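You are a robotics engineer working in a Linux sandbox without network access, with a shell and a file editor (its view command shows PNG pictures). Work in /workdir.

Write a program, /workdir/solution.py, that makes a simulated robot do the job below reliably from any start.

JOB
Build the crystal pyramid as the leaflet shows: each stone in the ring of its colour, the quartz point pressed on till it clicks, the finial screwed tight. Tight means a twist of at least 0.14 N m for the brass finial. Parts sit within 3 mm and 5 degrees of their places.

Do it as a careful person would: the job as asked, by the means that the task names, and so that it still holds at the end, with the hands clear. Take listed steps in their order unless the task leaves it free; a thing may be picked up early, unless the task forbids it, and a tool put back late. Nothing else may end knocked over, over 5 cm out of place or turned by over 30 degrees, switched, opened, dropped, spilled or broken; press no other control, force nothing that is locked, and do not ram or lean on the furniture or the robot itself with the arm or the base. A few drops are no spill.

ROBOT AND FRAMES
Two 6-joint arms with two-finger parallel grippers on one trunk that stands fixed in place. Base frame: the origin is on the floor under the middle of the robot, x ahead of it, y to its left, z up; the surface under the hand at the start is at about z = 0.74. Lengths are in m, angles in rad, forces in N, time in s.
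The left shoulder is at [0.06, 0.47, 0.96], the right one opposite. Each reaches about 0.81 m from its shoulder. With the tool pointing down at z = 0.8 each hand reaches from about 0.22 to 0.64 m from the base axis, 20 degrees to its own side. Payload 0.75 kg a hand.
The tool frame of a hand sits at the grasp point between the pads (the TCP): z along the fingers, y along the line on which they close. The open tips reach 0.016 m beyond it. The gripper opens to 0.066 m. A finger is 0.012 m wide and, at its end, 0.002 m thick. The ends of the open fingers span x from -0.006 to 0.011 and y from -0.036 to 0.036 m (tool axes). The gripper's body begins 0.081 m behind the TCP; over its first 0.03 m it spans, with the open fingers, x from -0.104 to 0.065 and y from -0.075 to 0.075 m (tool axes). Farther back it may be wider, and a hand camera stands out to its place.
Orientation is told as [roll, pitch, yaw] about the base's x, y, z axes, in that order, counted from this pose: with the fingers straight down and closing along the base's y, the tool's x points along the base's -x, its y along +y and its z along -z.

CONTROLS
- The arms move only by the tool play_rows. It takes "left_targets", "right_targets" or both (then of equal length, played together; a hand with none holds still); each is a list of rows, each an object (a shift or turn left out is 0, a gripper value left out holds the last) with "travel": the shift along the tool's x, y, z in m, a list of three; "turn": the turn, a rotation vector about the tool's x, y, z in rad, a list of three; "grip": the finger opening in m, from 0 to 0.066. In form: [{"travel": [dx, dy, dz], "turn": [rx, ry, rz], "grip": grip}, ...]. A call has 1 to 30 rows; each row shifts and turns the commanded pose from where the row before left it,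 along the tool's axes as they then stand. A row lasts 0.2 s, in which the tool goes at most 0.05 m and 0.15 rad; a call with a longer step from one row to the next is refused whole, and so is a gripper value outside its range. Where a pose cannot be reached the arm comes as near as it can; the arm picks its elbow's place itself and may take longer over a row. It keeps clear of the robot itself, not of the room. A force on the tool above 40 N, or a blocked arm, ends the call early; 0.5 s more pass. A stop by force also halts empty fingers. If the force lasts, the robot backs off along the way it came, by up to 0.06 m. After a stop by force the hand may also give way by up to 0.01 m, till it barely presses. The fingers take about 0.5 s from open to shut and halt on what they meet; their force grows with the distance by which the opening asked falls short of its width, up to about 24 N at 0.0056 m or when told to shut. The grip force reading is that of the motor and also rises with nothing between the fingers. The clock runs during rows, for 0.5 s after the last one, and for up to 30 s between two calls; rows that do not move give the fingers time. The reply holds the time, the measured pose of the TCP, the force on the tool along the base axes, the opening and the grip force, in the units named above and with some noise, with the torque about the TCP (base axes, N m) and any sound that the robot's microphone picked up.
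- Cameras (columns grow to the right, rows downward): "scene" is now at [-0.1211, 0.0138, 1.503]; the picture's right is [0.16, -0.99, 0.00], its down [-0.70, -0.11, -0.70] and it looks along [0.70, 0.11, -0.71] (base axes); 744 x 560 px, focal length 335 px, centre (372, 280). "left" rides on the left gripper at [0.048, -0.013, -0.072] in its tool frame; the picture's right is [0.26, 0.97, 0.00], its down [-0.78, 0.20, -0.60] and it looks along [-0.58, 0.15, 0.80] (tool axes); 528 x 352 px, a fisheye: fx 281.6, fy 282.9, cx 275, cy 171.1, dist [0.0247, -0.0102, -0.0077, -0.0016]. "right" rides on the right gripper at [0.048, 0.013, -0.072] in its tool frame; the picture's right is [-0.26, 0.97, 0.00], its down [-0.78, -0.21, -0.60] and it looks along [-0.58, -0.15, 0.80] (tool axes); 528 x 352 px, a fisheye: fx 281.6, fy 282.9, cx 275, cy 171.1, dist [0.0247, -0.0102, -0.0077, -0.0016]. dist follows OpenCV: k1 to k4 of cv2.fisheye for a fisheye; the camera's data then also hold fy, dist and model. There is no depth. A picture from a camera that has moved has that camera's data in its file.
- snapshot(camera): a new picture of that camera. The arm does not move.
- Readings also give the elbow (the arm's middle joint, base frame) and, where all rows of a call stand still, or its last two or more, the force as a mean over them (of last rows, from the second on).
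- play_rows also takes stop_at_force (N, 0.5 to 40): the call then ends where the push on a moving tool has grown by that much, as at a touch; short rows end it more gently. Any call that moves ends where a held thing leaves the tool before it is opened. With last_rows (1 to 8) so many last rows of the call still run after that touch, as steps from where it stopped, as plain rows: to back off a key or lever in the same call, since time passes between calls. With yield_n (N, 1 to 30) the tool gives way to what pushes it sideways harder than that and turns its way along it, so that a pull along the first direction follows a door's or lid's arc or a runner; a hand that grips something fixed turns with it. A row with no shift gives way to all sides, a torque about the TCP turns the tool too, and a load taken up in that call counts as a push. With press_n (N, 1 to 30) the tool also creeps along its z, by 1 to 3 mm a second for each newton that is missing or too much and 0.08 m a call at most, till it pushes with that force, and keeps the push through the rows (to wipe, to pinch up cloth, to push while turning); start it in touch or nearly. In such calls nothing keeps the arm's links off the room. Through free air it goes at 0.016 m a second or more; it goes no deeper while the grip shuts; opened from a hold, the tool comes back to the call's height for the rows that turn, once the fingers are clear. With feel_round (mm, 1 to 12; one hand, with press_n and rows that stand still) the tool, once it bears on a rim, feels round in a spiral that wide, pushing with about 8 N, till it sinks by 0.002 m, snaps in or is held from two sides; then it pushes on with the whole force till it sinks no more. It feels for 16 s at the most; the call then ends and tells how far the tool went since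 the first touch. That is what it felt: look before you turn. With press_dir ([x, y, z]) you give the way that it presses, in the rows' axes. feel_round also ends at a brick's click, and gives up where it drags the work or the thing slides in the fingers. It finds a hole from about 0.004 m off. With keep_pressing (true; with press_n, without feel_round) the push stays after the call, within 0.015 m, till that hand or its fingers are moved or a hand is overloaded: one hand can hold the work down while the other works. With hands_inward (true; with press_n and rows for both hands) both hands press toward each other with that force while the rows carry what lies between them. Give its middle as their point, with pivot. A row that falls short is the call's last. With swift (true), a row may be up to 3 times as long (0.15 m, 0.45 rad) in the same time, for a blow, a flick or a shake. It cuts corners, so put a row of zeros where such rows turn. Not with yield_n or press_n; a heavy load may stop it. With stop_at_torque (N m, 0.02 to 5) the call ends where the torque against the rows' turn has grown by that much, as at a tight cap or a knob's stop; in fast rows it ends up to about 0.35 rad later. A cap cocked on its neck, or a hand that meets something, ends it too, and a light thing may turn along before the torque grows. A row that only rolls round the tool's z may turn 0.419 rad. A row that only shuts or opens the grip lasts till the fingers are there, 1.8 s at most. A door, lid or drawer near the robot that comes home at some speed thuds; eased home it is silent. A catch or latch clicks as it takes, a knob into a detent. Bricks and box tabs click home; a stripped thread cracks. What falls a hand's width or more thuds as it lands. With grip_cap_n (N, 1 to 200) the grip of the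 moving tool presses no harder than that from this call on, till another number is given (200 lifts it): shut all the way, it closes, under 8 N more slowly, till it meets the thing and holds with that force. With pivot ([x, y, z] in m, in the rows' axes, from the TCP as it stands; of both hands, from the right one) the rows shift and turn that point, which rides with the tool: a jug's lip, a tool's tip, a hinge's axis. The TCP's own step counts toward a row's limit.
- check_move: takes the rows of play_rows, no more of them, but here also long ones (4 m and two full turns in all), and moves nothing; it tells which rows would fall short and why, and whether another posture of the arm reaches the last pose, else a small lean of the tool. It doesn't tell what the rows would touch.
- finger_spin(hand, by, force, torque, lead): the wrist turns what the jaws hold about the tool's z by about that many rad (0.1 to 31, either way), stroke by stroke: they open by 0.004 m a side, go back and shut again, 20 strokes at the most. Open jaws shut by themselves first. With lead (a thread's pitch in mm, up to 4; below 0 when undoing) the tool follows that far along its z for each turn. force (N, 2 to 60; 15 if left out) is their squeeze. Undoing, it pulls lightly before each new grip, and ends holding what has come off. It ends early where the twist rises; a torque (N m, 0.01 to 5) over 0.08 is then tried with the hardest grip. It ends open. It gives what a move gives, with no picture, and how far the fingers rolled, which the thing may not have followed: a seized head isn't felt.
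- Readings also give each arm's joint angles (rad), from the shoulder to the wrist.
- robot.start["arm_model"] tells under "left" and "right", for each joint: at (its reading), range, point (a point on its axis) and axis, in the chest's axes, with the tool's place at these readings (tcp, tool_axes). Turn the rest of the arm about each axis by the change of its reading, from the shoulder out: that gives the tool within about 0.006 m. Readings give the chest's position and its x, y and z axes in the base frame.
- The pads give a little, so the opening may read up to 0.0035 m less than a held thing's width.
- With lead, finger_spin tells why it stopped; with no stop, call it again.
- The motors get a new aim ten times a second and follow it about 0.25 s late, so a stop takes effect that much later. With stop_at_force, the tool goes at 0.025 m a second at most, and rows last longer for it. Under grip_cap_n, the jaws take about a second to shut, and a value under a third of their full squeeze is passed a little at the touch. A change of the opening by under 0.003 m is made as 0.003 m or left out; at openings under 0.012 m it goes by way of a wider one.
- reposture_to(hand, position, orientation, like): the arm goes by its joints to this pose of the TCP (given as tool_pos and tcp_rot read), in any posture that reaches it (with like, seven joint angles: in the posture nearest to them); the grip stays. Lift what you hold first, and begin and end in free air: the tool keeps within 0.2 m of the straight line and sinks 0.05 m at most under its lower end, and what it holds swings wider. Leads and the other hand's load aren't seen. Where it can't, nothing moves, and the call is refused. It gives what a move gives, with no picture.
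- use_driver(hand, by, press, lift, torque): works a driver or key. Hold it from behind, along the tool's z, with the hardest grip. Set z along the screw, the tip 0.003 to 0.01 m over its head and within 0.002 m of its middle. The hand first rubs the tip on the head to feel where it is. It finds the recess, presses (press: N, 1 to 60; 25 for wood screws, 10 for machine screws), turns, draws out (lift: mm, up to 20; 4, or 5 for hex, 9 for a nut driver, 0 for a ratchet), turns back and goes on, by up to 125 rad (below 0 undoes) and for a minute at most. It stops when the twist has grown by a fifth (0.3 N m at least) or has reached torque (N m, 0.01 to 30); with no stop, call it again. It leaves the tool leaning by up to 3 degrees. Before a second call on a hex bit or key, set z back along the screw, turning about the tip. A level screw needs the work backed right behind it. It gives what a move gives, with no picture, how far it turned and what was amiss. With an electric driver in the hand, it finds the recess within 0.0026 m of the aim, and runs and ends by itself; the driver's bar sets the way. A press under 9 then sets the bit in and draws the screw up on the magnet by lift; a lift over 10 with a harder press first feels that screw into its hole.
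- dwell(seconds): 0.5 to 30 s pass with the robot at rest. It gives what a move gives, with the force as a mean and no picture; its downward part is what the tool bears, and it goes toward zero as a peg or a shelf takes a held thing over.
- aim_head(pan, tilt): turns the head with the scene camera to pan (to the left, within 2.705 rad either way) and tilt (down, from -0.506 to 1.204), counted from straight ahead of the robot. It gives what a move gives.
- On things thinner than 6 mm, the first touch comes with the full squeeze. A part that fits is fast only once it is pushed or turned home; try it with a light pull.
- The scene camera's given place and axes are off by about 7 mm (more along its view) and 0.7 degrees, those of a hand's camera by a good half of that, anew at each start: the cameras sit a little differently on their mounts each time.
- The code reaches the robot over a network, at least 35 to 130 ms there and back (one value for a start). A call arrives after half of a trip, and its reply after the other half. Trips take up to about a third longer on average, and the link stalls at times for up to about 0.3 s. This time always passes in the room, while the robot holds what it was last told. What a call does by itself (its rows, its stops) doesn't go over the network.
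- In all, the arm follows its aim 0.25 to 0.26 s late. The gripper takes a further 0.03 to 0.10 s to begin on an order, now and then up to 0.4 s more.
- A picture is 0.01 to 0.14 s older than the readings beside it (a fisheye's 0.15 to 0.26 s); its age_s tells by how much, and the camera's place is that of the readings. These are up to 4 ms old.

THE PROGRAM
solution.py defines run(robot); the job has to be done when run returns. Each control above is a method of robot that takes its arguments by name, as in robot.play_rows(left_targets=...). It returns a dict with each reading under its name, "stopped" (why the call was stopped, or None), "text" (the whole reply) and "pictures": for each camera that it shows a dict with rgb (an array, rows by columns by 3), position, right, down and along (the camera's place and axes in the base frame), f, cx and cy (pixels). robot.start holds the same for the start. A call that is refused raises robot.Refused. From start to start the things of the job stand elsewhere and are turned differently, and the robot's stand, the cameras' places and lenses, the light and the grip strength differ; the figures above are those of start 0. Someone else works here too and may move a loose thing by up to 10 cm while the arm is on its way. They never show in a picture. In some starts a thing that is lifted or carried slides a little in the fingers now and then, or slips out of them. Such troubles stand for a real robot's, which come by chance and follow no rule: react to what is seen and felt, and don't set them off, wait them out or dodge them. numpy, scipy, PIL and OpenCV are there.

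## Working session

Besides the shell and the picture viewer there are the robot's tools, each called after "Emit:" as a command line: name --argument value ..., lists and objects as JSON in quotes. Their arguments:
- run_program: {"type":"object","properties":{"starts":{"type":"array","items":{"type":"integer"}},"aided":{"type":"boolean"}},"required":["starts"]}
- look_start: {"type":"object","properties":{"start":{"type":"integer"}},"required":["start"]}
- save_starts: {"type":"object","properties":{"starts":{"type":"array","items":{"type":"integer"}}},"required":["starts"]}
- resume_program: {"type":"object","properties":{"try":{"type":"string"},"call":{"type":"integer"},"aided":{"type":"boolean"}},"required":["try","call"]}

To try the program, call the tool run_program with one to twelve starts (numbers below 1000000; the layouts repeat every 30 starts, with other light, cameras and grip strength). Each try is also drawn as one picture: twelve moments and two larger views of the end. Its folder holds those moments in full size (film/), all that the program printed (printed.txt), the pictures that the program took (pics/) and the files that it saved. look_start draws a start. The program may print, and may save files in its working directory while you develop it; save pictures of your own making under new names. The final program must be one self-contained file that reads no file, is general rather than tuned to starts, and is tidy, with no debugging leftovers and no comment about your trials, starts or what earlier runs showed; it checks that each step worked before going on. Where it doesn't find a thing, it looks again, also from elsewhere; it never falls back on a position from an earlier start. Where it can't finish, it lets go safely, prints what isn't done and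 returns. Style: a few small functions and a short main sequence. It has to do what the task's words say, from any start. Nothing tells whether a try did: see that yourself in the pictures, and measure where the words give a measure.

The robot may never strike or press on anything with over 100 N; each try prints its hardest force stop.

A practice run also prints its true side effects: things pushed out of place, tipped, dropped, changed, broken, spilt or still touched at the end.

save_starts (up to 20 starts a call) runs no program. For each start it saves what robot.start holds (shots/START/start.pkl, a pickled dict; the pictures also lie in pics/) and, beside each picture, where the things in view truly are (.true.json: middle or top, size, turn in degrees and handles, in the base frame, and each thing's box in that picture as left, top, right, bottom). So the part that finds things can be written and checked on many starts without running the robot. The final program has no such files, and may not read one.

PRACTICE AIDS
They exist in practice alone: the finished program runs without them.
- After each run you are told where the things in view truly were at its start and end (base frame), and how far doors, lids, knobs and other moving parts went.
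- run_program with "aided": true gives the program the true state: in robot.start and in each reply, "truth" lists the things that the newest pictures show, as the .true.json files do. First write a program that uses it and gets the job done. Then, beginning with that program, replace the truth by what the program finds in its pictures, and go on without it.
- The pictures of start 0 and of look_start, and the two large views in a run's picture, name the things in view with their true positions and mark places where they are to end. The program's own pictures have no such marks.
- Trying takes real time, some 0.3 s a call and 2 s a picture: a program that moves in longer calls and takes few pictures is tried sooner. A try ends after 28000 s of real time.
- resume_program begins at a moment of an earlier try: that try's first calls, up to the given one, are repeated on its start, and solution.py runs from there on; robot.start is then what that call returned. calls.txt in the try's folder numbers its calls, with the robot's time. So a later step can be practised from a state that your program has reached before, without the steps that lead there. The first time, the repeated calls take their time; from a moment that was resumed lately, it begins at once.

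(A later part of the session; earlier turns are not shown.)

```bash
cd /workdir; cat src/h_bench.py src/i_plan.py
```

```text
# ---------------------------------------------------------------------------------------------- the bench

LEVEL = np.cos(np.radians(5))
LOW, HIGH = np.array([0.15, -0.6]), np.array([0.82, 0.68])
OWN_BODY = np.concatenate([block_points(0.1, 0.16, -0.6, 0.6, 0.1)[::3] + (0, 0, TABLE)]
                          + [ring(0.075, 24) + (0.06, 0.47 * side, z) for side in (1, -1) for z in np.arange(0.86, 1.05, 0.02)])


def best_first(pairs):
    return sorted(pairs, key=lambda pair: -pair[0])


def cheapest_first(pairs):
    return sorted(pairs, key=lambda pair: pair[0])


def upright(pose):
    return yawed(heading(pose[:, 0]), (*pose[:2, 3], TABLE))


def rested(part, pose):
    """The pose, made quite upright or level if the part nearly stands on the table, or a peg nearly lies on it or on the plinth."""
    middle = carry(pose, np.array([0, 0, part.height / 2]))
    for level in (TABLE, TABLE + 0.026):
        if part.shape in RACKED and abs(pose[2, 2]) < 0.1 and abs(middle[2] - part.width / 2 - level) < 0.004:
            return frame((*middle[:2], level)) @ part.lying([heading(-pose[:, 2])])[0]
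    return upright(pose) if pose[2, 2] > 0.98 and abs(pose[2, 3] - TABLE) < 0.003 else pose


def longest_run(values):
    """The first and last index of the stretch with the greatest sum."""
    sums = np.cumsum(values)
    last = (sums - np.minimum.accumulate(sums)).argmax()
    return np.array([sums[:last + 1].argmin(), last])


class Bench:
    """What is known of the table and of the things on it."""

    def __init__(self, robot):
        self.robot, self.arms = robot, [Arm(robot, 'left'), Arm(robot, 'right')]
        self.plinth = Part('plinth', PLINTH, (0, 81.6, 24), 22, order=4, aims=RIM_AIMS)
        self.rack, self.parts = Part('rack', RACK, order=1), kit()
        self.roof = self.parts[-2]
        self.clutter, self.mat, self.head_error, self.berth = OWN_BODY, None, np.eye(4), np.zeros(2)
        self.sightings, self.plinth_poses = [], []

    def other(self, arm):
        return self.arms[arm is self.arms[0]]

    def things(self, *but):
        return [thing for thing in (self.plinth, self.rack, *self.parts) if thing.pose is not None and thing not in but]

    def loose(self, *but):
        return [part for part in self.things(self.plinth, self.rack, *but) if not part.seated]

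    def fallen(self):
        """The loose parts that lie on or over the plinth."""
        return [part for part in self.loose() if np.abs(carry(inv(self.plinth.pose), part.skin)[:, :2]).max(1).min() < 0.09]

    def exposed(self):
        """The seated parts that no later one shuts in."""
        return [part for k, part in enumerate(self.parts) if part.seated
                and not any(later.seated and later.shape is LIDS.get(part.shape, PYRAMID) for later in self.parts[k + 1:])]

    def obstacles(self, *but):
        return [self.clutter] + [thing.skin for thing in self.things(*but)]

    def known(self, *but):
        return np.concatenate([np.zeros((0, 3))] + self.obstacles(*but)[1:])

    def mouth(self, part):
        """The pose at which a part meets its mate."""
        return raised(self.plinth.pose @ part.seat, part.depth)

    def intrudes(self, part, pose):
        """Tells whether a part at a pose would be deep in the plinth, or a round one inside another part."""
        points = carry(pose, part.shape.skin)
        middle, others = points.mean(0), self.things(part, self.plinth, self.rack) if part.order > 4 else []
        return gaps_to_blocks(PLINTH.blocks, carry(inv(self.plinth.pose), points)).min() < -0.011 or in_sight(middle, points, others, -0.002).mean() < 0.8

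    def put(self, thing, pose):
        """Notes where a thing is; what is seated on the plinth goes with it."""
        thing.pose = upright(pose) if thing is self.plinth else pose
        for part in self.parts:
            if part.seated and all(part is not arm.load for arm in self.arms):
                part.pose = self.plinth.pose @ part.seat

    def head_picture(self):
        data = self.robot.snapshot(camera='scene')['pictures']['scene']
        axes = Rotation.from_matrix(np.array([data['right'], data['down'], data['along']]).T)
        picture = Picture(data, self.head_error @ frame(data['position'], axes.as_rotvec()))
        picture.classify(mat_colour([picture]))
        return picture

    def map_table(self, pictures):
        """Finds the mat, and takes whatever hides the wood beside or behind it as a heap to keep clear of."""
        survey = Survey(pictures, LOW, HIGH, self.known())
        mat, wood, places = survey.layer(0, ('mat',)), survey.layer(0, ('wood',)), survey.grid
        middle = (np.abs(places - (0.44, 0.05)) < (0.1, 0.33))[..., ::-1]
        (x0, x1), (y0, y1) = (longest_run((mat * middle[..., k:k + 1]).sum(1 - k) @ (1, -0.6)) * survey.CELL + LOW[k] for k in (0, 1))
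        self.mat = np.array([(x0, y0), (x1, y0), (x1, y1), (x0, y1)])
        outside = (places[..., 0] > x0 + 0.05) & ((places < (x0, y0)) | (places > (x1, y1))).any(2)
        hidden = cv2.morphologyEx((outside & (wood @ (1, -0.2) < 0)).astype('u1'), cv2.MORPH_OPEN, np.ones((5, 5)))
        depth = cv2.distanceTransform(cv2.morphologyEx(hidden, cv2.MORPH_CLOSE, np.ones((15, 15))), cv2.DIST_L2, 3) * survey.CELL
        heap = np.dstack([places, TABLE + np.minimum(3 * depth, 0.2)])[::4, ::4]
        self.clutter = np.r_[OWN_BODY, heap[(depth[::4, ::4] > 0) & (depth[::4, ::4] < 0.1)]]
        self.arms[0].left_bound = max(y1 + 0.27, 0.6)

    def weigh(self, thing, pictures, guess, loose=False, shape=None):
        """Fits a resting thing to some pictures, starting from a guess. Gives the weight of the evidence and the pose."""
        shape, others, points = shape or thing.shape, self.things(thing), carry(guess, thing.shape.skin)
        lean = 0.25 if loose else 0.04 if thing.shape in RACKED else 0.002
        spread, foot = [0.01, 0.01, 0.008 if loose else 0.001, lean, lean, 0.1], frame((*points[:, :2].mean(0), points[:, 2].min()))
        if shape in STONE.values() and norm((foot - self.mouth(thing))[:2, 3]) < 0.035:
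            return fit_colour(pictures, shape, guess, spread, self.mouth(thing)[:3, 3], self.known(thing, self.plinth))
        radii = (12, 8, 6, 4, 3, 2, 2)[len(pictures) > 3:]
        pose, quality, _ = fit(pictures, shape, guess, spread, others, radii, inv(guess) @ foot)
        return quality * colour_match(pictures, shape, pose, others), pose

    def search(self, thing, pictures, stances, about=None, shape=None):
        """Searches the table, or the part of it about a pose, for a thing. Gives pairs of evidence and pose, the best first."""
        low, high = (LOW, HIGH) if about is None else (about[:2, 3] - 0.15, about[:2, 3] + 0.15)
        likely, found = list(Survey(pictures, low, high, self.known(thing)).search(shape or thing.shape, stances, 4)), []
        for score, rough in likely:
            if score >= 0.6 * likely[0][0]:
                evidence, pose = self.weigh(thing, pictures, rough, shape=shape)
                found.append((evidence * min(score / 0.4, 1), pose))
        return best_first(found)

    def either_way(self, part, pictures, guess):
        """Weighs a loose part at a guessed pose and turned end for end. It is more likely upright."""
        found = []
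        for start in (guess, guess @ pitched(np.pi, (0, 0, part.height))):
            evidence, pose = self.weigh(part, pictures, start, loose=True)
            found.append((0 if self.intrudes(part, pose) else evidence + 0.03 * pose[2, 2], pose))
        return best_first(found)[0]

    def search_build(self, part, pictures):
        """Searches over and about the plinth for a part that may lean or hang there. Gives pairs of evidence and pose."""
        middle, known = self.plinth.pose[:2, 3], self.known(part, self.plinth, self.rack)
        alike = np.concatenate([carry(thing.pose, thing.shape.skin_of(part.shape.colour)) for thing in self.things(part)])
        likely = list(Survey(pictures, middle - 0.2, middle + 0.2, known, alike).roam(part.shape, 4))
        return [self.either_way(part, pictures, rough) for score, rough in likely if score > 0.7 * likely[0][0]]

    def spot(self, thing, pictures):
        """Brings a resting thing's pose up to date from close pictures; it may have been moved some way."""
        evidence, pose = self.weigh(thing, pictures, thing.pose)
        if evidence < 0.45:
            stances = [frame((*-thing.pose[:2, 3], -TABLE)) @ thing.pose] if thing.order > 4 else thing.stances
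            evidence, pose = best_first([(1.2 * evidence, pose)] + self.search(thing, pictures, stances, thing.pose))[0]
        if evidence < 0.3:
            raise Trouble(f'the {thing.name} is not where it was')
        self.put(thing, pose)

    def spot_plinth(self, picture):
        """The plinth's pose as a close picture shows it, which takes up what is left of the arm's error there.

        If the frames hide its edges, it is enough that the pyramid frame shows where it should be.
        """
        others = self.things(self.plinth) + [arm for arm in self.arms if arm.mount is not picture.mount]
        for _ in range(2):
            pose, quality, _ = fit([picture], PLINTH, self.plinth.pose, [0.003, 0.003, 0.001, 0.004, 0.004, 0.02], others, (14, 10, 6, 4, 3, 2, 2))
            if quality > 0.55:
                self.put(self.plinth, pose)
                return pose
            if self.roof.seated and self.near_seat(self.roof, self.plinth.pose @ self.roof.seat, [picture]) is not None:
                return self.plinth.pose
            self.spot(self.plinth, [picture])
        raise Trouble('the plinth does not show clearly')

    def near_seat(self, part, seat, pictures, play=0.0012):
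        """Fits a part near a seat; it may rock in a hole, or be wedged in its mouth or on its pins. Gives its pose, or None."""
        others, spread = self.things(part), [play, play, 0.001 if part.fast else 0.004] + [20 * play] * 2 + [0.04]
        hole = frame((0, 0, 0.018 - part.seat[2, 3]))
        fits = [fit(pictures, part.shape, seat, spread, others, radii + (8, 6, 4, 3, 2, 2), hole) for radii in ((), (18, 12))]
        best, mouth = max(fits, key=lambda result: result[1]), seat @ frame((0, 0, part.depth))
        if part.shape in STONE.values() and spill(pictures, part.shape, best[0], mouth[:3, 3]) > 0.065:
            return None
        if best[1] < (0.75 if mouth[2, 3] < TABLE + 0.028 else 0.66 * (part is self.roof)):
            wedged = [mouth @ frame(turn=lean * axis) @ frame((0, 0, -sunk)) for lean, sunk in ((0.12, 0.007), (0.3, 0.005)) for axis in ring(1, 8)]
            rival = challenge(best, 10 + 2 * len(pictures), pictures, part.shape, wedged, [play, play, 0.002, 0.08, 0.08, 0.01], others, mouth)
            best = best if part is self.roof and rival[0][2, 2] > LEVEL else rival
        pose, quality, _ = best
        return pose if quality > 0.42 and quality + colour_match(pictures, part.shape, pose, others) > 0.95 else None

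    def finial_seat(self, plinth, pictures):
        """The finial's seat on the pyramid frame, which can sway and twist on its posts."""
        roof = self.near_seat(self.roof, plinth @ self.roof.seat, pictures)
        if roof is None or (roof[2, 2] < LEVEL and not self.parts[-1].seated):
            raise Trouble('the pyramid frame is out of place')
        return roof @ inv(self.roof.seat) @ self.parts[-1].seat

    def check_seat(self, part, pictures):
        """Notes whether some pictures show a part seated, and fitted. A tight finial is where the frame under it is."""
        gauge = self.roof if part.shape is FINIAL and part.fast else part
        seat = self.plinth.pose @ gauge.seat
        pose = self.near_seat(gauge, seat, pictures)
        if pose is None and part.fast and part.shape in FASTENED:
            pose = seat
        part.pose, part.seated, part.fitted = None, False, False
        if pose is not None:
            part.pose, astray = pose @ inv(gauge.seat) @ part.seat, carry(pose, gauge.shape.skin) - carry(seat, gauge.shape.skin)
            straight = norm(astray, axis=1).max() < 0.003
            part.seated = straight or part.shape in FASTENED or (astray[:, 2].max() < 0.003 and part.shape not in STONE.values())
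            part.fitted = straight and part.fast


class Floor:
    """How far each place on the table is from some obstacles and from a line round the mat and the strip left of it."""
    CELL = 0.003

    def __init__(self, mat, clouds):
        self.free = np.zeros(((HIGH - LOW) / self.CELL).astype(int), 'u1')
        corners = np.array(self.cells(mat + [(0, 0), (0, 0), (0, 0.09), (0, 0.09)]))[::-1].T.astype('i4')
        cv2.polylines(cv2.fillConvexPoly(self.free, corners, 1), [corners], True, 1, int(0.04 / self.CELL))
        self.free[self.cells(np.concatenate(clouds))] = 0
        self.gaps = cv2.distanceTransform(self.free, cv2.DIST_L2, 3) * self.CELL

    def cells(self, points):
        cells = np.clip(np.round((points[..., :2] - LOW) / self.CELL).astype(int), 0, np.array(self.free.shape) - 1)
        return cells[..., 0], cells[..., 1]

    def room(self, places, points):
        """For each place, the least gap of some points set about it."""
        return self.gaps[self.cells(places[:, None, :2] + points[:, :2])].min(1)


# ---------------------------------------------------------------------------------------------- planning

SPARE_TO_TAKE, SPARE_TO_LEAVE, LEAST_GAP, TOLL = 0.012, 0.008, 0.0015, 4
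Plan = collections.namedtuple('Plan', 'cost arm grasp goal')
NO_PLAN = Plan(np.inf, None, None, None)


class Space:
    """The obstacles about a hand with some opening; those with a finite toll can be cleared away."""

    def __init__(self, arm, clouds, opening, tolls=np.inf):
        self.arm, self.points, self.blocks, self.tolls = arm, np.concatenate(clouds), hand_blocks(opening, arm.side), tolls
        self.owners = np.repeat(np.arange(len(clouds)), [len(cloud) for cloud in clouds])

    def gaps(self, pose):
        """The gap between the hand and each obstacle, the table last, up to 0.03."""
        local, gaps = carry(inv(pose), self.points), np.full(self.owners[-1] + 2, 0.03)
        near = (np.abs(local - (-0.02, 0, -0.12)) < (0.12, 0.11, 0.17)).all(1)
        np.minimum.at(gaps, self.owners[near], gaps_to_blocks(self.blocks, local[near]))
        gaps[-1] = min(carry(pose, HAND_EDGES)[:, 2].min() - TABLE, 0.03)
        return gaps

    def gaps_on_the_way(self, pose):
        return np.minimum(self.gaps(pose), self.gaps(raised(pose, 0.025)))

    def strain(self, pose, rise):
        """How awkward it is to come down to a pose from some height: tight, tilted or at the end of the reach."""
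        if abs(pose[2, 1]) > 0.35 or pose[2, 2] > -0.5:
            return np.inf
        slack = self.arm.slack(pose)
        if min(slack, self.arm.slack(raised(pose, rise))) < 0.03:
            return np.inf
        gaps, stretch = self.gaps_on_the_way(pose), norm(pose[:3, 3] - WRIST * pose[:3, 2] - shoulder(self.arm.side))
        tight = np.where(gaps < LEAST_GAP, self.tolls, 0.006 / np.maximum(gaps, LEAST_GAP) - 0.2).sum()
        return tight + 0.2 / slack + 20 * max(stretch - 0.52, 0) + 6 * (1 + pose[2, 2])


class Planner:
    """Plans grips and places for one part. Loose parts in the way cost a toll; reserved points are kept clear of."""

    def __init__(self, bench, part, toll=np.inf, reserved=()):
        self.bench, self.part, self.toll = bench, part, toll
        self.reserved = [points[points[:, 2] < TABLE + part.height + 0.02] for points in reserved]
        self.loose, self.obstacles = bench.loose(part), bench.obstacles(part)
        self.tolls = np.array([np.inf, *(toll if thing in self.loose else np.inf for thing in bench.things(part)), np.inf])

    def space(self, arm, spare):
        return Space(arm, self.obstacles, self.part.width + spare, self.tolls)

    def shunning(self, pose):
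        """The extra strain of tool poses like those with which the part has given trouble."""
        return sum(2 * np.exp(-norm(screw(inv(old) @ pose) * (10, 10, 10, 2, 2, 2)) ** 2) for old in self.part.shunned)

    def grips(self, arm):
        """The grips in which the hand's body clears the part; it strains to hold it off its pinch point, or the tie frame aslant."""
        part, body = self.part, hand_blocks(0, arm.side)[4:]
        return [(40 * (abs((grip @ PAD)[2, 3] - part.pinch[2]) + abs(grip[2, 0]) * (part.shape is TIE)), grip) for grip in part.grips
                if gaps_to_blocks(body, carry(inv(grip), part.shape.skin)).min() > 0.004]

    def grasps(self, arm):
        """For each grip, its easiest turn where the part is: the strain, the grip and the tool pose in the part's frame."""
        part, space, found = self.part, self.space(arm, SPARE_TO_TAKE), []
        for extra, grip in self.grips(arm):
            options = [turn @ grip for turn in turns(part.order)]
            strains = [space.strain(part.pose @ grasp, 0.04) + self.shunning(part.pose @ grasp) for grasp in options]
            found += [(min(strains) + extra, grip, options[int(np.argmin(strains))])] if min(strains) < np.inf else []
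        return found

    def best(self, arm, options, goal, facing=None):
        """The easiest of the grasps with which the part can also be brought to a goal; the camera likes to face a place."""
        space, best = self.space(arm, SPARE_TO_LEAVE), NO_PLAN
        for cost, grip, grasp in cheapest_first(options):
            for turn in turns(self.part.order) if cost < best.cost else []:
                tool = goal @ turn @ grip
                total = cost + space.strain(tool, self.part.depth + 0.04) + self.shunning(tool)
                if facing is not None:
                    total += 0.4 + 4 * (facing - tool[:3, 3])[:2] @ tool[:2, 0]
                if total < best.cost:
                    best = Plan(total, arm, grasp, tool @ inv(grasp))
        return best

    def seating(self, ideal=False):
        """The easiest way to seat the part, taking it where it is or at an ideal place. The finial is held straight, to be spun."""
        plinth, least_upright, plans = self.bench.plinth.pose, 0.999 if self.part.shape is FINIAL else 0.8, []
        for arm in self.bench.arms:
            options = [(extra, grip, grip) for extra, grip in self.grips(arm)] if ideal else self.grasps(arm)
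            options = [option for option in options if -option[1][2, 2] > least_upright]
            plans.append(self.best(arm, options, plinth @ self.part.seat, plinth[:3, 3]))
        return cheapest_first(plans)[0]

    def free_spots(self, arm, stances):
        """A few resting poses with room about them, within reach of an arm and handy for the left one."""
        bench, part, places = self.bench, self.part, slab_points(0.22, 0.66, -0.4, 0.56, TABLE, 0.012)
        floor, bare = (Floor(bench.mat, bench.obstacles(part, *gone) + self.reserved) for gone in ([], self.loose))
        moved, spots, chosen = norm((places - part.pose[:3, 3])[:, :2], axis=1), [], []
        for stance in stances:
            pinches = places[:, None] + [carry(stance @ turn, part.pinch) for turn in turns(4)]
            left, own = (norm((pinches - shoulder(side))[..., :2], axis=2).min(1) for side in (1, arm.side))
            drawbacks = [left - 0.48, 8 * (left - 0.55), own - 0.55, 0.32 - left, 0.27 - places[:, 0], 0.04 - moved]
            costs = 2 * moved + 20 * np.maximum(drawbacks, 0).sum(0)
            points = carry(stance, part.shape.skin[::len(part.shape.skin) // 60 + 1])
            room, bare_room = floor.room(places, points), bare.room(places, points)
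            totals = costs + np.where(room > 0.016, 0.04 / room.clip(0.016, 0.05), self.toll + 0.04 / bare_room.clip(0.016, 0.05))
            spots += [(totals[k], frame(places[k]) @ stance) for k in np.flatnonzero((bare_room > 0.016) & (totals < np.inf))]
        for cost, spot in cheapest_first(spots)[:400]:
            if all(norm(spot[:2] - other[:2]) > 0.04 for _, other in chosen):
                chosen.append((cost, spot))
        return chosen[:6]

    def resting(self, options):
        """The easiest way to stand the part somewhere handy with one of each arm's grasps; failing that, to lay it down."""
        part, plans = self.part, [NO_PLAN]
        for stances in (turns(1 if part.order > 4 else 4, np.pi / 2), part.lying([self.bench.arms[0].bearing(part.pose[:3, 3])])):
            for arm, own in options.items():
                for cost, spot in self.free_spots(arm, stances) if own else []:
                    plan = self.best(arm, own, spot)
                    plans.append(plan._replace(cost=plan.cost + cost))
            if cheapest_first(plans)[0].arm:
                break
        return cheapest_first(plans)[0]

    def ferrying(self):
        return self.resting({arm: self.grasps(arm) for arm in self.bench.arms})

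    def routes(self):
        """Ways to slide the plinth into easy reach of the left arm, best first, as the poses passed."""
        floor, routes = Floor(self.bench.mat, self.bench.obstacles(self.part, *self.loose)), []
        start, yaw, edge = self.part.pose[:3, 3], heading(self.part.pose[:, 0]), PLINTH.marks[:96:2, :3]
        ends, loose = slab_points(0.28, 0.54, -0.05, 0.4, TABLE, 0.01), [part.skin[::5] for part in self.loose]
        reaches = norm((ends - shoulder(1))[:, :2], axis=1)
        drawbacks = 4 * np.maximum(reaches - 0.43, 0) + 5 * np.maximum(0.34 - ends[:, 0], 0)
        for end_yaw in (yaw, np.round(yaw / (np.pi / 2)) * np.pi / 2):
            rooms = floor.room(ends, carry(yawed(end_yaw), edge))
            for k, share in itertools.product(np.flatnonzero((np.abs(reaches - 0.44) < 0.05) & (rooms > 0.016)), (0.5, 0.75, 1)):
                via = start + (ends[k] - start) * (share, 1 - share, 0)
                places = np.r_[np.linspace(start, via, 8), np.linspace(via, ends[k], 8)[1:]]
                route = [yawed(np.interp(n, (1, 8), (yaw, end_yaw)), place) for n, place in enumerate(places)]
                gaps = floor.gaps[floor.cells(np.array([carry(pose, edge) for pose in route]))].min(1)
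                if gaps.min() >= min(gaps[0] - 0.001, 0.012):
                    back = inv(route[3:])[:, :2]
                    blocking = sum(np.abs(back[..., :3] @ points.T + back[..., 3:]).max(1).min() < 0.11 for points in loose)
                    cost = norm(np.diff(places, axis=0), axis=1).sum() + 0.1 * blocking + 0.1 * abs(end_yaw - yaw)
                    routes.append((cost + drawbacks[k] + 0.003 / rooms[k], route))
        return [route for _, route in cheapest_first(routes)]

    def sliding(self, arm):
        """The best route for the plinth along which a grip on its rim lasts, as the goal of a plan."""
        space = self.space(arm, SPARE_TO_LEAVE)
        for route in self.routes()[:60]:
            plans = [NO_PLAN]
            for grasp in (turn @ grip for turn in turns(4) for grip in self.part.grips):
                if all(arm.slack(pose @ grasp) > 0.15 for pose in route):
                    cost = np.mean([space.strain(pose @ grasp, 0.04) for pose in route[::2]]) + self.shunning(route[0] @ grasp)
                    plans.append(Plan(cost, arm, grasp, route))
            if cheapest_first(plans)[0].arm:
                return cheapest_first(plans)[0]
        return NO_PLAN

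    def in_the_way(self, plan, route):
        """The loose parts that hinder a plan on which the part passes some poses, and the points that must stay clear."""
        tools = [pose @ plan.grasp for pose in (self.part.pose, *route)]
        passed = np.concatenate([carry(pose, self.part.shape.skin) for pose in route])
        space, tree = Space(plan.arm, [self.bench.clutter] + [part.skin for part in self.loose], self.part.width + SPARE_TO_TAKE), KDTree(passed[:, :2])
        gaps = np.min([space.gaps_on_the_way(tool) for tool in tools], 0)[1:]
        parts = [part for part, gap in zip(self.loose, gaps) if gap < LEAST_GAP or tree.query(part.skin[:, :2])[0].min() < 0.014]
        return parts, [passed] + [carry(tool, HAND.skin) for tool in tools]
```

```bash
cd /workdir; cat src/j_moves.py
```

```text
# ---------------------------------------------------------------------------------------------- getting about and looking

def way_across(bench, arm, goal, opening):
    """The lowest poses that lead from over the hand to over a goal: straight, or else by a way farther from the table's end."""
    space, floor = Space(arm, bench.obstacles(arm.load), opening), TABLE + 0.06 * (norm(goal[:2, 3] - arm.pose[:2, 3]) > 0.06)
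    tree, lowest = KDTree(space.points), carry(arm.hold, arm.load.shape.skin[::3]) if arm.load else PAD[None, :3, 3]

    def free(joints, least_room):
        pose = arm.pose_at(joints)
        points = carry(pose, lowest)
        return min(space.gaps(pose).min(), tree.query(points)[0].min(), points[:, 2].min() - floor) > 0.022 and arm.room(joints) > least_room

    for inward, level in itertools.product((0, 0.12), np.arange(0.78, 1.14, 0.015)):
        up, over = (raised(pose, max(level - pose[2, 3], 0)) for pose in (arm.pose, goal))
        aside = [frame((0, -inward * arm.side, 0)) @ pose for pose in (up, over) if inward]
        stops = [arm.joints_for(arm.within_reach(pose)) for pose in (up, *aside, over)]
        least_room = min(arm.room(stops[0]), arm.room(stops[-1]), 0.006) - 0.002
        if all(free(joints, least_room) for start, end in zip(stops, stops[1:]) for joints in arm.arc(start, end)):
            return [up, *aside, over]
    raise Trouble('there is no free way')


def travel(bench, arm, goal, opening=None):
    """Goes up, across and down to a pose."""
    up, *across = way_across(bench, arm, goal, max(opening or 0, arm.opening))
    if up[2, 3] > arm.pose[2, 3]:
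        arm.plumb(up)
    for pose in across:
        arm.sweep(arm.within_reach(pose), opening)
    if across[-1][2, 3] > goal[2, 3]:
        arm.plumb(raised(goal, max(arm.pose[2, 3] - goal[2, 3] - 0.004, 0)), 0.004)
        arm.plumb(goal)


def park(bench, arm):
    if norm(arm.pose[:3, 3] - arm.rest_pose()[:3, 3]) > 0.04:
        travel(bench, arm, arm.rest_pose())


def look_from(bench, arm, pose):
    park(bench, bench.other(arm))
    travel(bench, arm, pose, OPEN)
    return arm.picture()


def clear_views(bench, arm, target, heights):
    space = Space(arm, bench.obstacles(), OPEN)
    return [view for view in views_of(arm, target, heights) if min(space.gaps(view).min(), arm.room(arm.joints_for(view))) > 0.025]


def look_around(bench):
    """Pictures of the whole table from both hands and from the head."""
    pictures = []
    for arm in bench.arms:
        for x, y in ((0.3, 0.36), (0.6, 0.38), (0.58, 0.1), (0.3, 0.1)):
            pictures += [look_from(bench, arm, view) for view in clear_views(bench, arm, np.array([x, y * arm.side, TABLE]), (1.0,))[:1]]
        park(bench, arm)
    return pictures + [bench.head_picture()]


def look_at(bench, thing, count):
    """Close pictures of a thing from several of the sides on which least hides it."""
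    target, points, others = thing.skin.mean(0), thing.skin[::len(thing.skin) // 60 + 1], bench.things(thing, bench.plinth)
    for arm, height in itertools.product(bench.arms[::1 if target[1] > -0.05 else -1], (0.08, 0.12, 0.17, 0.22)):
        views = clear_views(bench, arm, target, (target[2] + height + (0.08 if thing.shape.blocks else 0),))
        if len(views) >= 3 * count:
            shares = [in_sight(carry(view, arm.lens[:3, 3]), points, others).mean() for view in views]
            views = [view for view, share in zip(views, shares) if share >= 0.85 * sorted(shares)[-2 * count]]
            return [look_from(bench, arm, view) for view in most_unlike(arm, views[:8 * count], count)]
    return []


def lookout(bench, arm, part, pose):
    """The lowest pose behind a grasp at which the open hand is clear of the part and of all else."""
    space, back = Space(arm, bench.obstacles(), OPEN), pose[:3, 2] * (0.6, 0.6, 1) / pose[2, 2]
    rise = part.skin[:, 2].max() + 0.025 - (pose @ PAD)[2, 3]
    while rise < 0.25 and min(space.gaps(frame(rise * back) @ pose).min(), arm.room(arm.joints_for(frame(rise * back) @ pose))) < 0.015:
        rise += 0.01
    return arm.within_reach(frame(rise * back) @ pose)


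# ---------------------------------------------------------------------------------------------- taking and placing

STROKE, FIRM_TWIST, FULL_TWIST = 2.1, 0.17, 0.22


def pick(bench, arm, part, grasp):
    """Looks at a part from close by, and takes hold of it."""
    planned = part.pose @ grasp
    part.shunned.append(planned)
    picture = look_from(bench, arm, lookout(bench, arm, part, planned))
    if part.seated:
        bench.spot_plinth(picture)
        bench.check_seat(part, [picture])
    else:
        bench.spot(part, [picture])
        part.last_rest = part.pose
    if part.pose is None or norm(screw(inv(planned) @ part.pose @ grasp) * (1, 1, 1, 0.06, 0.06, 0.06)) > 0.012:
        raise Trouble(f'the {part.name} has moved')
    goal = part.pose @ grasp
    arm.glide(raised(goal, arm.pose[2, 3] - goal[2, 3]), part.width + SPARE_TO_TAKE)
    arm.plumb(raised(goal, part.skin[:, 2].max() + 0.012 - (goal @ PAD)[2, 3]), 0.006)
    for gap in (0.005, 0, 0):
        if arm.pose[2, 3] - goal[2, 3] > gap + 0.001 and arm.touch(raised(goal, gap), 12 if gap else 8):
            break
    if arm.pose[2, 3] - goal[2, 3] > 0.005:
        raise Trouble(f'the fingers do not get down to the {part.name}')
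    arm.grip(0)
    if not -0.0055 < arm.opening - part.width < 0.003:
        arm.grip(max(arm.opening, part.width) + SPARE_TO_LEAVE)
        part.missed.append(part.skin.mean(0))
        raise Trouble(f'the {part.name} is not in the fingers')
    off = screw(inv(arm.pose @ PAD) @ goal @ PAD) * (1, 0, 1, 0, 1, 0)
    arm.load, arm.heard = part, ''
    arm.hold = arm.first_hold = PAD @ frame(off[:3], off[3:]) @ inv(grasp @ PAD)


def lift(bench, plan, part):
    pick(bench, plan.arm, part, plan.grasp)
    part.seated = part.fitted = False
    plan.arm.plumb(raised(plan.arm.pose, 0.02), 0.004)


def check_load(bench, arm, picture):
    """Sees how the held part sits in the fingers: as it was taken, or slid down and swivelled between them."""
    part, pads, own = arm.load, arm.pose @ PAD, picture.mount is arm.mount
    others, snug = bench.things(part) + ([] if own else [arm]), [0.001, 0.0003, 0.0015, 0.006, 0.04, 0.01] if own else [0.003] * 3 + [0.06] * 3
    as_taken = fit([picture], part.shape, arm.pose @ arm.first_hold, snug, others, (12, 8, 6, 4, 3, 2, 2), inv(arm.first_hold) @ PAD)
    drops = (0, 0.008, -0.008, 0.018, 0.03)[:5 if part.shape in RACKED else 2]
    slides = list(itertools.product(drops, (0, 0.15, -0.15, 0.3, -0.3, 0.55, -0.55)))[:1 if as_taken[1] > 0.72 else None]
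    starts = [pads @ pitched(swivel) @ inv(pads) @ raised(part.pose, -drop) for drop, swivel in slides]
    best = challenge(as_taken, 6, [picture], part.shape, starts, np.hypot(snug, [0.004, 0, 0.006, 0, 0.12, 0]), others, pads)
    if best[1] > 0.4:
        part.pose, arm.hold = best[0], inv(arm.pose) @ best[0]
        arm.first_hold = arm.first_hold if best is as_taken else arm.hold


def let_go(bench, arm):
    """Opens the fingers and withdraws to where the camera sees the part."""
    part, arm.load = arm.load, None
    arm.grip(arm.opening + 0.0014 + SPARE_TO_LEAVE)
    view = lookout(bench, arm, part, arm.pose)
    arm.plumb(raised(arm.pose, view[2, 3] - arm.pose[2, 3]), 0.01)
    arm.glide(view, OPEN)


def set_down(bench, arm, goal):
    """Rests the held part on the table."""
    part = arm.load
    travel(bench, arm, raised(goal, 0.025) @ inv(arm.hold))
    check_load(bench, arm, arm.picture())
    arm.plumb(raised(goal, 0.008) @ inv(arm.hold), 0.005)
    arm.touch(raised(goal, -0.004) @ inv(arm.hold), 6)
    part.pose = part.last_rest = frame((part.pose - goal)[:3, 3] * (1, 1, 0)) @ goal
    let_go(bench, arm)
    bench.spot(part, [arm.picture()])


def clear_way(planner, plan, route):
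    parts, reserved = planner.in_the_way(plan, route)
    for part in parts:
        ferry(planner.bench, part, reserved)


def ferry(bench, part, reserved=()):
    """Moves a part to a handier place on the table; unless it is making way itself, others make way for it."""
    planner = Planner(bench, part, np.inf if reserved else TOLL, reserved)
    plan = planner.ferrying()
    if plan is NO_PLAN:
        raise Trouble(f'the {part.name} cannot be reached')
    if not reserved:
        clear_way(planner, plan, [plan.goal])
    lift(bench, plan, part)
    set_down(bench, plan.arm, plan.goal)


def put_aside(bench, arm):
    """Frees a hand of what it holds."""
    if arm.load and (arm.load is bench.plinth or arm.load.seated):
        let_go(bench, arm)
    elif arm.load:
        park(bench, bench.other(arm))
        plan = Planner(bench, arm.load).resting({arm: [(0, inv(arm.hold), inv(arm.hold))]})
        set_down(bench, arm, arm.load.last_rest if plan is NO_PLAN else plan.goal)


def post_watcher(bench, arm):
    """Brings the other hand's camera to where it sees the plinth and this hand's load, and gives that arm."""
    watcher, holder = bench.other(arm), KDTree(carry(arm.pose, HAND.skin)[:, :2])
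    for view in clear_views(bench, watcher, carry(bench.plinth.pose, np.array([0, 0, 0.05])), (0.92, 0.96)):
        if holder.query(carry(view, HAND.skin)[:, :2])[0].min() > 0.07:
            travel(bench, watcher, view, OPEN)
            return watcher
    raise Trouble('there is no place to watch from')


def aim(bench, arm, watcher, place):
    """Looks at the held part and its mate, and gives the tool pose at which the part is home."""
    part, picture = arm.load, watcher.picture()
    plinth = bench.spot_plinth(picture)
    check_load(bench, arm, picture)
    goal = plinth @ place
    if part.shape is FINIAL:
        goal[:3, 3] = bench.finial_seat(plinth, [picture])[:3, 3]
    home = goal @ inv(arm.hold)
    if norm(goal[:2, 3] - part.pose[:2, 3]) > 0.025 or arm.slack(home) < 0.03:
        raise Trouble(f'the place of the {part.name} is out of reach')
    if Space(arm, bench.obstacles(part), part.width).gaps(home).min() < 0:
        raise Trouble(f'the {part.name} sits askew in the fingers')
    return home


def lower(arm, home):
    """Lowers the held part till it rests; a rub on the way is not taken for the bottom. A stone would wedge if it were pressed."""
    depth, is_stone = arm.load.depth, arm.load.shape in STONE.values()
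    if not arm.touch(raised(home, depth + 0.002)):
        arm.touch(raised(home, 0.001 if is_stone else -0.005))
    height = arm.pose[2, 3] - home[2, 3]
    if 0.003 < height < depth - 0.003 and arm.load.shape is not FINIAL and not is_stone:
        arm.touch(raised(arm.pose, -height - 0.005), 12)


def has_entered(bench, arm, watcher, seat):
    """Tells whether all of the held part is well into its mate, and has not slid off beside it."""
    part = arm.load
    if watcher is not arm or part.shape in RACKED:
        check_load(bench, arm, watcher.picture())
    deep = (part.skin - carry(seat, part.shape.skin))[:, 2].max() < (0.0085 if part.shape is FINIAL else min(0.6 * part.depth, 0.009))
    return deep and norm((part.pose - seat)[:2, 3]) < (0.003 if part.shape in STONE.values() else 0.006)


def check_landing(bench, arm):
    """Sees how a round part sits in the fingers while it stands on the rim of its mate, which tells its distance too."""
    part, picture = arm.load, arm.picture()
    drop = (bench.spot_plinth(picture) @ part.seat)[2, 3] + part.depth - part.pose[2, 3]
    if abs(drop) < 0.003:
        spread = [0.0015, 0.0015, 0.0002, 0.02, 0.02, 0.01]
        pose, quality, _ = fit([picture], part.shape, raised(part.pose, drop), spread, bench.things(part), (12, 8, 6, 4, 3, 2, 2))
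        if quality > 0.4:
            arm.hold = arm.first_hold = inv(arm.pose) @ pose


def insert(bench, arm, goal):
    """Puts the held part into or onto its mate, and gives the arm that watches it.

    After some misses it feels for the hole; a stone would tip over from that, and is aimed a little nearer or farther instead.
    """
    part, place = arm.load, inv(bench.plinth.pose) @ goal
    part.shunned.append(goal @ inv(arm.hold))
    if part.shape is FINIAL:
        place = place @ yawed(STROKE - arm.side * arm.joints_for(goal @ inv(arm.hold))[5])
    hover, is_stone = part.depth + (0.04 if part.seat[2, 3] < 0.02 else 0.024), part.shape in STONE.values()
    travel(bench, arm, raised(bench.plinth.pose @ place, hover) @ inv(arm.hold))
    watcher = post_watcher(bench, arm) if part.shape is TIE else arm
    for misses, nudge in enumerate((0, 0, 0.0012, 0.0012, -0.0012, 0.002)):
        for gap in (0.013, 0.006):
            home = aim(bench, arm, watcher, place)
            home[:2, 3] += is_stone * nudge * unit(home[:2, 0])
            arm.plumb(raised(home, part.depth + gap), 0.004)
        seat = home @ arm.hold
        lower(arm, home)
        part.seated = has_entered(bench, arm, watcher, seat)
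        if misses >= 2 and not (part.seated or is_stone or part.shape is TIE):
            arm.feel()
            part.seated = has_entered(bench, arm, watcher, seat)
        if part.seated:
            return watcher
        if part.order > 4:
            check_landing(bench, arm)
        arm.plumb(raised(arm.pose, seat[2, 3] + hover - part.pose[2, 3]), 0.005)
    raise Trouble(f'the {part.name} does not go home')


def click_home(arm):
    """Presses the quartz point down, and tells whether it clicked."""
    for force, wobble in ((26, 0), (30, 0.004), (32, 0.007)):
        if 'snap' not in arm.heard:
            arm.push(force, wobble)
    arm.grip(arm.load.width + SPARE_TO_LEAVE)
    return 'snap' in arm.heard


def wring(arm):
    """Twists on in small steps till the torque reads well above what is asked for. Tells whether it got firm."""
    torques = [0, 0, 0]
    while np.mean(torques[-3:]) < FULL_TWIST and len(torques) < 20:
        arm.roll(arm.side * arm.sent[5] - 0.04)
        torques.append(arm.reply[arm.name + '_torque'][2])
    return np.mean(torques[-3:]) > FIRM_TWIST


def screw_tight(bench, arm):
    """Screws the finial on stroke by stroke, and tells whether it came down on the frame and withstood a firm twist."""
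    part, gap, snug = arm.load, 0.005, False
    for _ in range(20):
        resisted = wring(arm) if snug else 'torque' in (arm.roll(-STROKE, stop_at_torque=FIRM_TWIST) or '')
        arm.grip(part.width + SPARE_TO_TAKE)
        picture = arm.picture()
        seat = bench.finial_seat(bench.spot_plinth(picture), [picture])
        pose = bench.near_seat(part, raised(seat, gap), [picture], 0.0001)
        if pose is None:
            return False
        gap = pose[2, 3] - seat[2, 3]
        if snug and resisted:
            return True
        snug = resisted and gap < 0.002
        arm.plumb(raised(arm.pose, 0.008), 0.004)
        arm.roll(STROKE)
        arm.plumb(pointing(heading(-arm.pose[:, 0]), 0, pose[:3, 3] + (0, 0, part.pinch[2] + PAD[2, 3])), 0.003)
        arm.grip(0)
    return False
```

```bash
cd /workdir; cat src/k_job.py; cat dev/look1.py; cat dev/roof1.py | head -40
```

```text
# ---------------------------------------------------------------------------------------------- the job

def calibrate(bench, arms, count):
    """Shows the plinth to each hand's camera from several sides, and works out the arms' errors. Gives the pictures."""
    taken = []
    for arm in arms:
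        views = most_unlike(arm, clear_views(bench, arm, carry(bench.plinth.pose, CENTRE * MM), (0.915, 0.98)), count)
        pictures = [look_from(bench, arm, view) for view in views]
        if arm.mat is None:
            arm.mount = arm.lens = find_mount(arm, pictures)
            arm.mat = mat_colour(pictures)
            for picture in pictures:
                picture.mount = arm.mount
                picture.classify(arm.mat)
        taken += [(arm, picture) for picture in pictures]
    bench.plinth_poses.append(bench.plinth.pose)
    unused = list(taken)
    for _ in range(3):
        for arm, picture in list(unused):
            picture.pose = arm.pose_at(picture.joints) @ arm.lens
            pose, quality, information = find_plinth(picture, bench.plinth.pose, bench.things(bench.plinth))
            if quality > 0.65:
                bench.sightings.append((arm, picture.joints, len(bench.plinth_poses) - 1, inv(picture.pose) @ pose, information))
                unused.remove((arm, picture))
        bench.put(bench.plinth, solve_offsets(bench.arms, bench.sightings, bench.plinth_poses)[-1])
    for arm, picture in taken:
        picture.pose = arm.pose_at(picture.joints) @ arm.lens
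    return [picture for _, picture in taken]


def get_bearings(bench):
    """Calibrates the arms and the head on the plinth, and finds everything on the table."""
    plinth, rack = bench.plinth, bench.rack
    for arm in bench.arms:
        arm.reposture(arm.joints_for(arm.rest_pose()))
    bench.robot.aim_head(pan=0.05, tilt=0.9)
    head = bench.head_picture()
    rough = bench.search(plinth, [head], plinth.stances)[0][1]
    bench.put(plinth, rough)
    bench.map_table([head])
    pictures = calibrate(bench, bench.arms[::-1], 7)
    bench.head_error = plinth.pose @ inv(fit([head], PLINTH, rough, [0.01] * 5 + [0.02], radii=(3, 2, 2))[0]) @ bench.head_error
    pictures += look_around(bench)
    rack.pose = upright(bench.search(rack, pictures, rack.stances, shape=FULL_RACK)[0][1])
    for part, slot in zip([part for part in bench.parts if part.shape in RACKED], RACK_SLOTS):
        part.pose = rack.pose @ frame(np.array(slot) * MM)
    for part in sorted(bench.parts, key=lambda part: (part.order > 4, part.shape in (DISC, QUARTZ))):
        if part.pose is None:
            evidence, pose = bench.search(part, pictures, part.stances)[0]
            part.pose = upright(pose) if evidence > 0.15 else None
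    bench.map_table(pictures)


def look_at_seat(bench, part):
    """Checks from close by how a part sits on the plinth."""
    part.pose = bench.plinth.pose @ part.seat
    bench.check_seat(part, look_at(bench, part, 3) or look_at_plinth(bench))


def look_at_plinth(bench):
    pictures = look_at(bench, bench.plinth, 3)
    if not pictures:
        raise Trouble('there is no clear view of the plinth')
    bench.spot(bench.plinth, pictures)
    return pictures


def confirm(bench, part, pictures):
    """Checks how a part sits on the plinth, and looks again if it seems amiss."""
    bench.check_seat(part, pictures)
    if not part.fitted:
        look_at_seat(bench, part)


def inspect(bench):
    pictures = look_at_plinth(bench)
    for part in bench.exposed():
        confirm(bench, part, pictures)


def look_for(bench, part, pictures):
    """Searches everywhere for a part that has gone, standing or lying, and looks closely at the likeliest places."""
    stances, found = part.stances + part.lying(np.linspace(0, 2 * np.pi, 48, endpoint=False)), []
    guesses = bench.search(part, pictures, stances) + bench.search_build(part, pictures)
    guesses += [bench.weigh(part, pictures, part.last_rest)] if part.last_rest is not None else []
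    for _, guess in best_first((evidence * part.trust(pose), pose) for evidence, pose in guesses)[:4]:
        part.pose = guess
        evidence, pose = bench.either_way(part, look_at(bench, part, 2) or pictures, guess)
        found += [(evidence * part.trust(pose), rested(part, pose))] if evidence > 0.35 else []
        if found and found[-1][0] > 0.55:
            break
    part.pose = best_first(found)[0][1] if found else None


def take_off(bench, part):
    """Takes a fallen part off the plinth, or else a frame that shuts it in. Tells whether it could."""
    for mover in [part] + [lid for lid in bench.exposed()[::-1] if lid.order == 4]:
        if Planner(bench, mover, TOLL).ferrying().arm:
            ferry(bench, mover)
            return True
    return False


def take_stock(bench):
    """Looks the table over, finds again whatever is no longer where it was, and takes off what has fallen on the plinth."""
    pictures = look_around(bench)
    bench.spot(bench.plinth, pictures)
    close = look_at_plinth(bench)
    for part in bench.loose():
        evidence, pose = bench.weigh(part, pictures + close, part.pose)
        if evidence < 0.25 or norm(pose[:3, 3] - part.pose[:3, 3]) > 0.008 or part.trust(part.pose) < 1:
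            part.last_rest, part.pose = part.pose, None
    for part in bench.parts[::-1]:
        if part in bench.exposed():
            confirm(bench, part, close)
        elif part.pose is None and part.shunned:
            look_at_seat(bench, part)
        if part.pose is None:
            look_for(bench, part, pictures + close)
        if part in bench.fallen() and take_off(bench, part):
            return take_stock(bench)


def draw_plinth_near(bench):
    """Clears a way and slides the plinth to where the left arm reaches all over it."""
    arm, plinth = bench.arms[0], bench.plinth
    planner = Planner(bench, plinth, TOLL)
    plan = planner.sliding(arm) if norm(plinth.pose[:2, 3] - bench.berth) > 0.03 else NO_PLAN
    if plan.arm and norm(plan.goal[-1][:2, 3] - plinth.pose[:2, 3]) > 0.02:
        route = plan.goal
        clear_way(planner, plan, route[3:])
        pick(bench, arm, plinth, plan.grasp)
        arm.steer([step for before, after in zip(route, route[1:]) for step in between(before @ inv(arm.hold), after @ inv(arm.hold), 0.008)])
        bench.put(plinth, plinth.pose)
        let_go(bench, arm)
    if norm(plinth.pose[:2, 3] - bench.plinth_poses[-1][:2, 3]) > 0.02:
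        calibrate(bench, [arm], 6)
    bench.berth = plinth.pose[:2, 3]


def bring(bench, part):
    """Gets a part within reach, and seats it. Gives the arm that holds it and the arm that watches it."""
    draw_plinth_near(bench)
    ideal = Planner(bench, part).seating(ideal=True)
    for patience in (4.5, 6, 8, 50):
        plan = Planner(bench, part).seating()
        if plan.cost < ideal.cost + patience:
            lift(bench, plan, part)
            return plan.arm, insert(bench, plan.arm, plan.goal)
        ferry(bench, part)
    raise Trouble(f'the {part.name} cannot be brought to its place')


def straighten(bench, part):
    """Takes hold of a seated part again, and sets it straight. Gives the arm that holds it and the arm that watches it."""
    _, arm, grasp, _ = Planner(bench, part).seating()
    if arm is None:
        raise Trouble(f'the {part.name} cannot be gripped again')
    pick(bench, arm, part, grasp)
    home = bench.plinth.pose @ part.seat @ inv(arm.hold)
    arm.steer(between(arm.pose, raised(home, arm.pose[2, 3] - home[2, 3]), 0.0015))
    return arm, arm


def fit_part(bench, part):
    """Seats a part, makes it fast, and checks how it sits. What is left of a lean after two more tries is put up with."""
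    for tries in range(3):
        if part.pose is None:
            raise Trouble(f'the {part.name} is not to be seen')
        arm, watcher = straighten(bench, part) if part.seated else bring(bench, part)
        part.fast = part.fast or (click_home(arm) if part.shape is QUARTZ else screw_tight(bench, arm))
        let_go(bench, arm)
        picture = watcher.picture()
        bench.spot_plinth(picture)
        bench.check_seat(part, [picture])
        if part.fitted or (tries == 2 and part.seated and part.fast):
            part.fitted = True
            return
    raise Trouble(f'the {part.name} does not sit right')


def fit_parts(bench, count):
    """Sees to it that the first so many parts are fitted, in the leaflet's order."""
    for part in bench.parts[:count]:
        if not part.fitted:
            fit_part(bench, part)


def persist(bench, step, *details):
    """Does a step; after a trouble it frees the hands, takes stock and tries again."""
    for attempt in range(10):
        try:
            if attempt and bench.rack.pose is not None:
                for arm in bench.arms:
                    put_aside(bench, arm)
                take_stock(bench)
            return step(bench, *details)
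        except (Trouble, bench.robot.Refused) as trouble:
            print(f'Trouble: {trouble}.')
    raise Trouble('too many tries have failed')


def build(bench):
    """Fits one part after the other; before the frames go on and at the end, the work is looked over and mended."""
    for count in range(1, len(bench.parts) + 1):
        persist(bench, fit_parts, count)
        if count == len(bench.parts) or bench.parts[count].shape is TIE:
            persist(bench, inspect)
            persist(bench, fit_parts, count)


def run(robot):
    bench = Bench(robot)
    with contextlib.suppress(Trouble):
        persist(bench, get_bearings)
        build(bench)
    for step, arm in itertools.product((put_aside, park), bench.arms):
        with contextlib.suppress(Trouble, robot.Refused):
            step(bench, arm)
    amiss = [part.name for part in bench.parts if not part.fitted]
    print(f'Not done: {", ".join(amiss)}.' if amiss else 'The pyramid is built.')
import sys; sys.path.insert(0,'/workdir/dev')
from roof1 import *
def prep(d,call,ns):
    b,pics,F=load(d,call)
    for p in b.parts: p.missed=[]
    return b,pics(ns)
def hunt(b,part,pictures,close):
    part.pose=None; part.seated=False; t=time.time()
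    stances=part.stances+part.lying(np.linspace(0,2*np.pi,48,endpoint=False))
    g1=b.search(part,pictures,stances); g2=b.search_build(part,pictures); P=inv(b.plinth.pose)
    for nm,g in (('table',g1),('build',g2)):
        for e,p in g: print(nm,'%.2f'%e,carry(P@p,part.shape.skin).mean(0)*1e3,'up',(P@p)[:3,2])
    best=best_first(g1+g2)[0][1]; e,pose=b.either_way(part,close,best); print('close %.2f'%e,(P@pose)[:3,3]*1e3,(P@pose)[:3,2],'%.0fs'%(time.time()-t)); part.pose=pose
    return [draw(p,[(part.shape,pose)],200,2,b.things(part),0.8) for p in close]
if __name__=='__main__':
    ims=[]
    b,ps=prep('019_start166',975,range(219,230)); 
    ims+=hunt(b,b.parts[-1],ps,ps[-3:]); b.parts[-1].pose=None
    ims+=hunt(b,b.roof,ps,ps[-3:]); print(Planner(b,b.roof,TOLL).ferrying()[:2])
    ims+=hunt(b,b.parts[-1],ps,ps[-3:]); print(Planner(b,b.parts[-1],TOLL).ferrying()[:2]); b.roof.pose=None; print(Planner(b,b.parts[-1],TOLL).ferrying()[:2]); b.parts[-3].pose=None; print(Planner(b,b.parts[-1],TOLL).ferrying()[:2])
    for d,call,ns in (('019_start185',513,range(111,122)),('019_start185',662,range(158,169)),('019_start127',408,range(82,93))):
        b,ps=prep(d,call,ns); part=[p for p in b.parts if p.name.startswith('purple')][0]
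        ims+=hunt(b,part,ps,ps[-3:]); print(Planner(b,part,TOLL).ferrying()[:2])
    grid(ims,'/tmp/v.png',6)
import sys; sys.path.insert(0,'/workdir/dev')
from pv import *
import restore
def load(d,call):
    d='/workdir/runs/'+d; b=restore.restore(d,call); files,P,F,K=pics_of(d)
    def pics(ns):
        r=[getpic(files,P,n) for n in ns]
        for p,n in zip(r,ns):
            if n in F: p.pose=F[n][-1][6]
        return r
    return b,pics,F
if __name__=='__main__':
    b,pics,F=load('019_start166',960); b.parts[-1].pose=None; ims=[]
    for ns in ([209],[210],[212],[213],[215],[216],[217],[218],[227,228,229]):
        ps=pics(ns); t=time.time(); f=[f for f in F[ns[0]] if f[2]=='PYRAMID'][0]; seat=f[3]
        fin=[T for k,T in f[7] if k=='FINIAL']; b.parts[-1].pose=fin[0] if fin else None
        pose=b.near_seat(b.roof,seat,ps); print(ns,None if pose is None else screw(inv(seat)@pose)*1e3,'%.1fs'%(time.time()-t))
        ims.append(draw(ps[-1],[(PYRAMID,seat if pose is None else pose)],None,1.2,b.things(b.roof),0.8))
    grid(ims,'/tmp/v.png',3)
```

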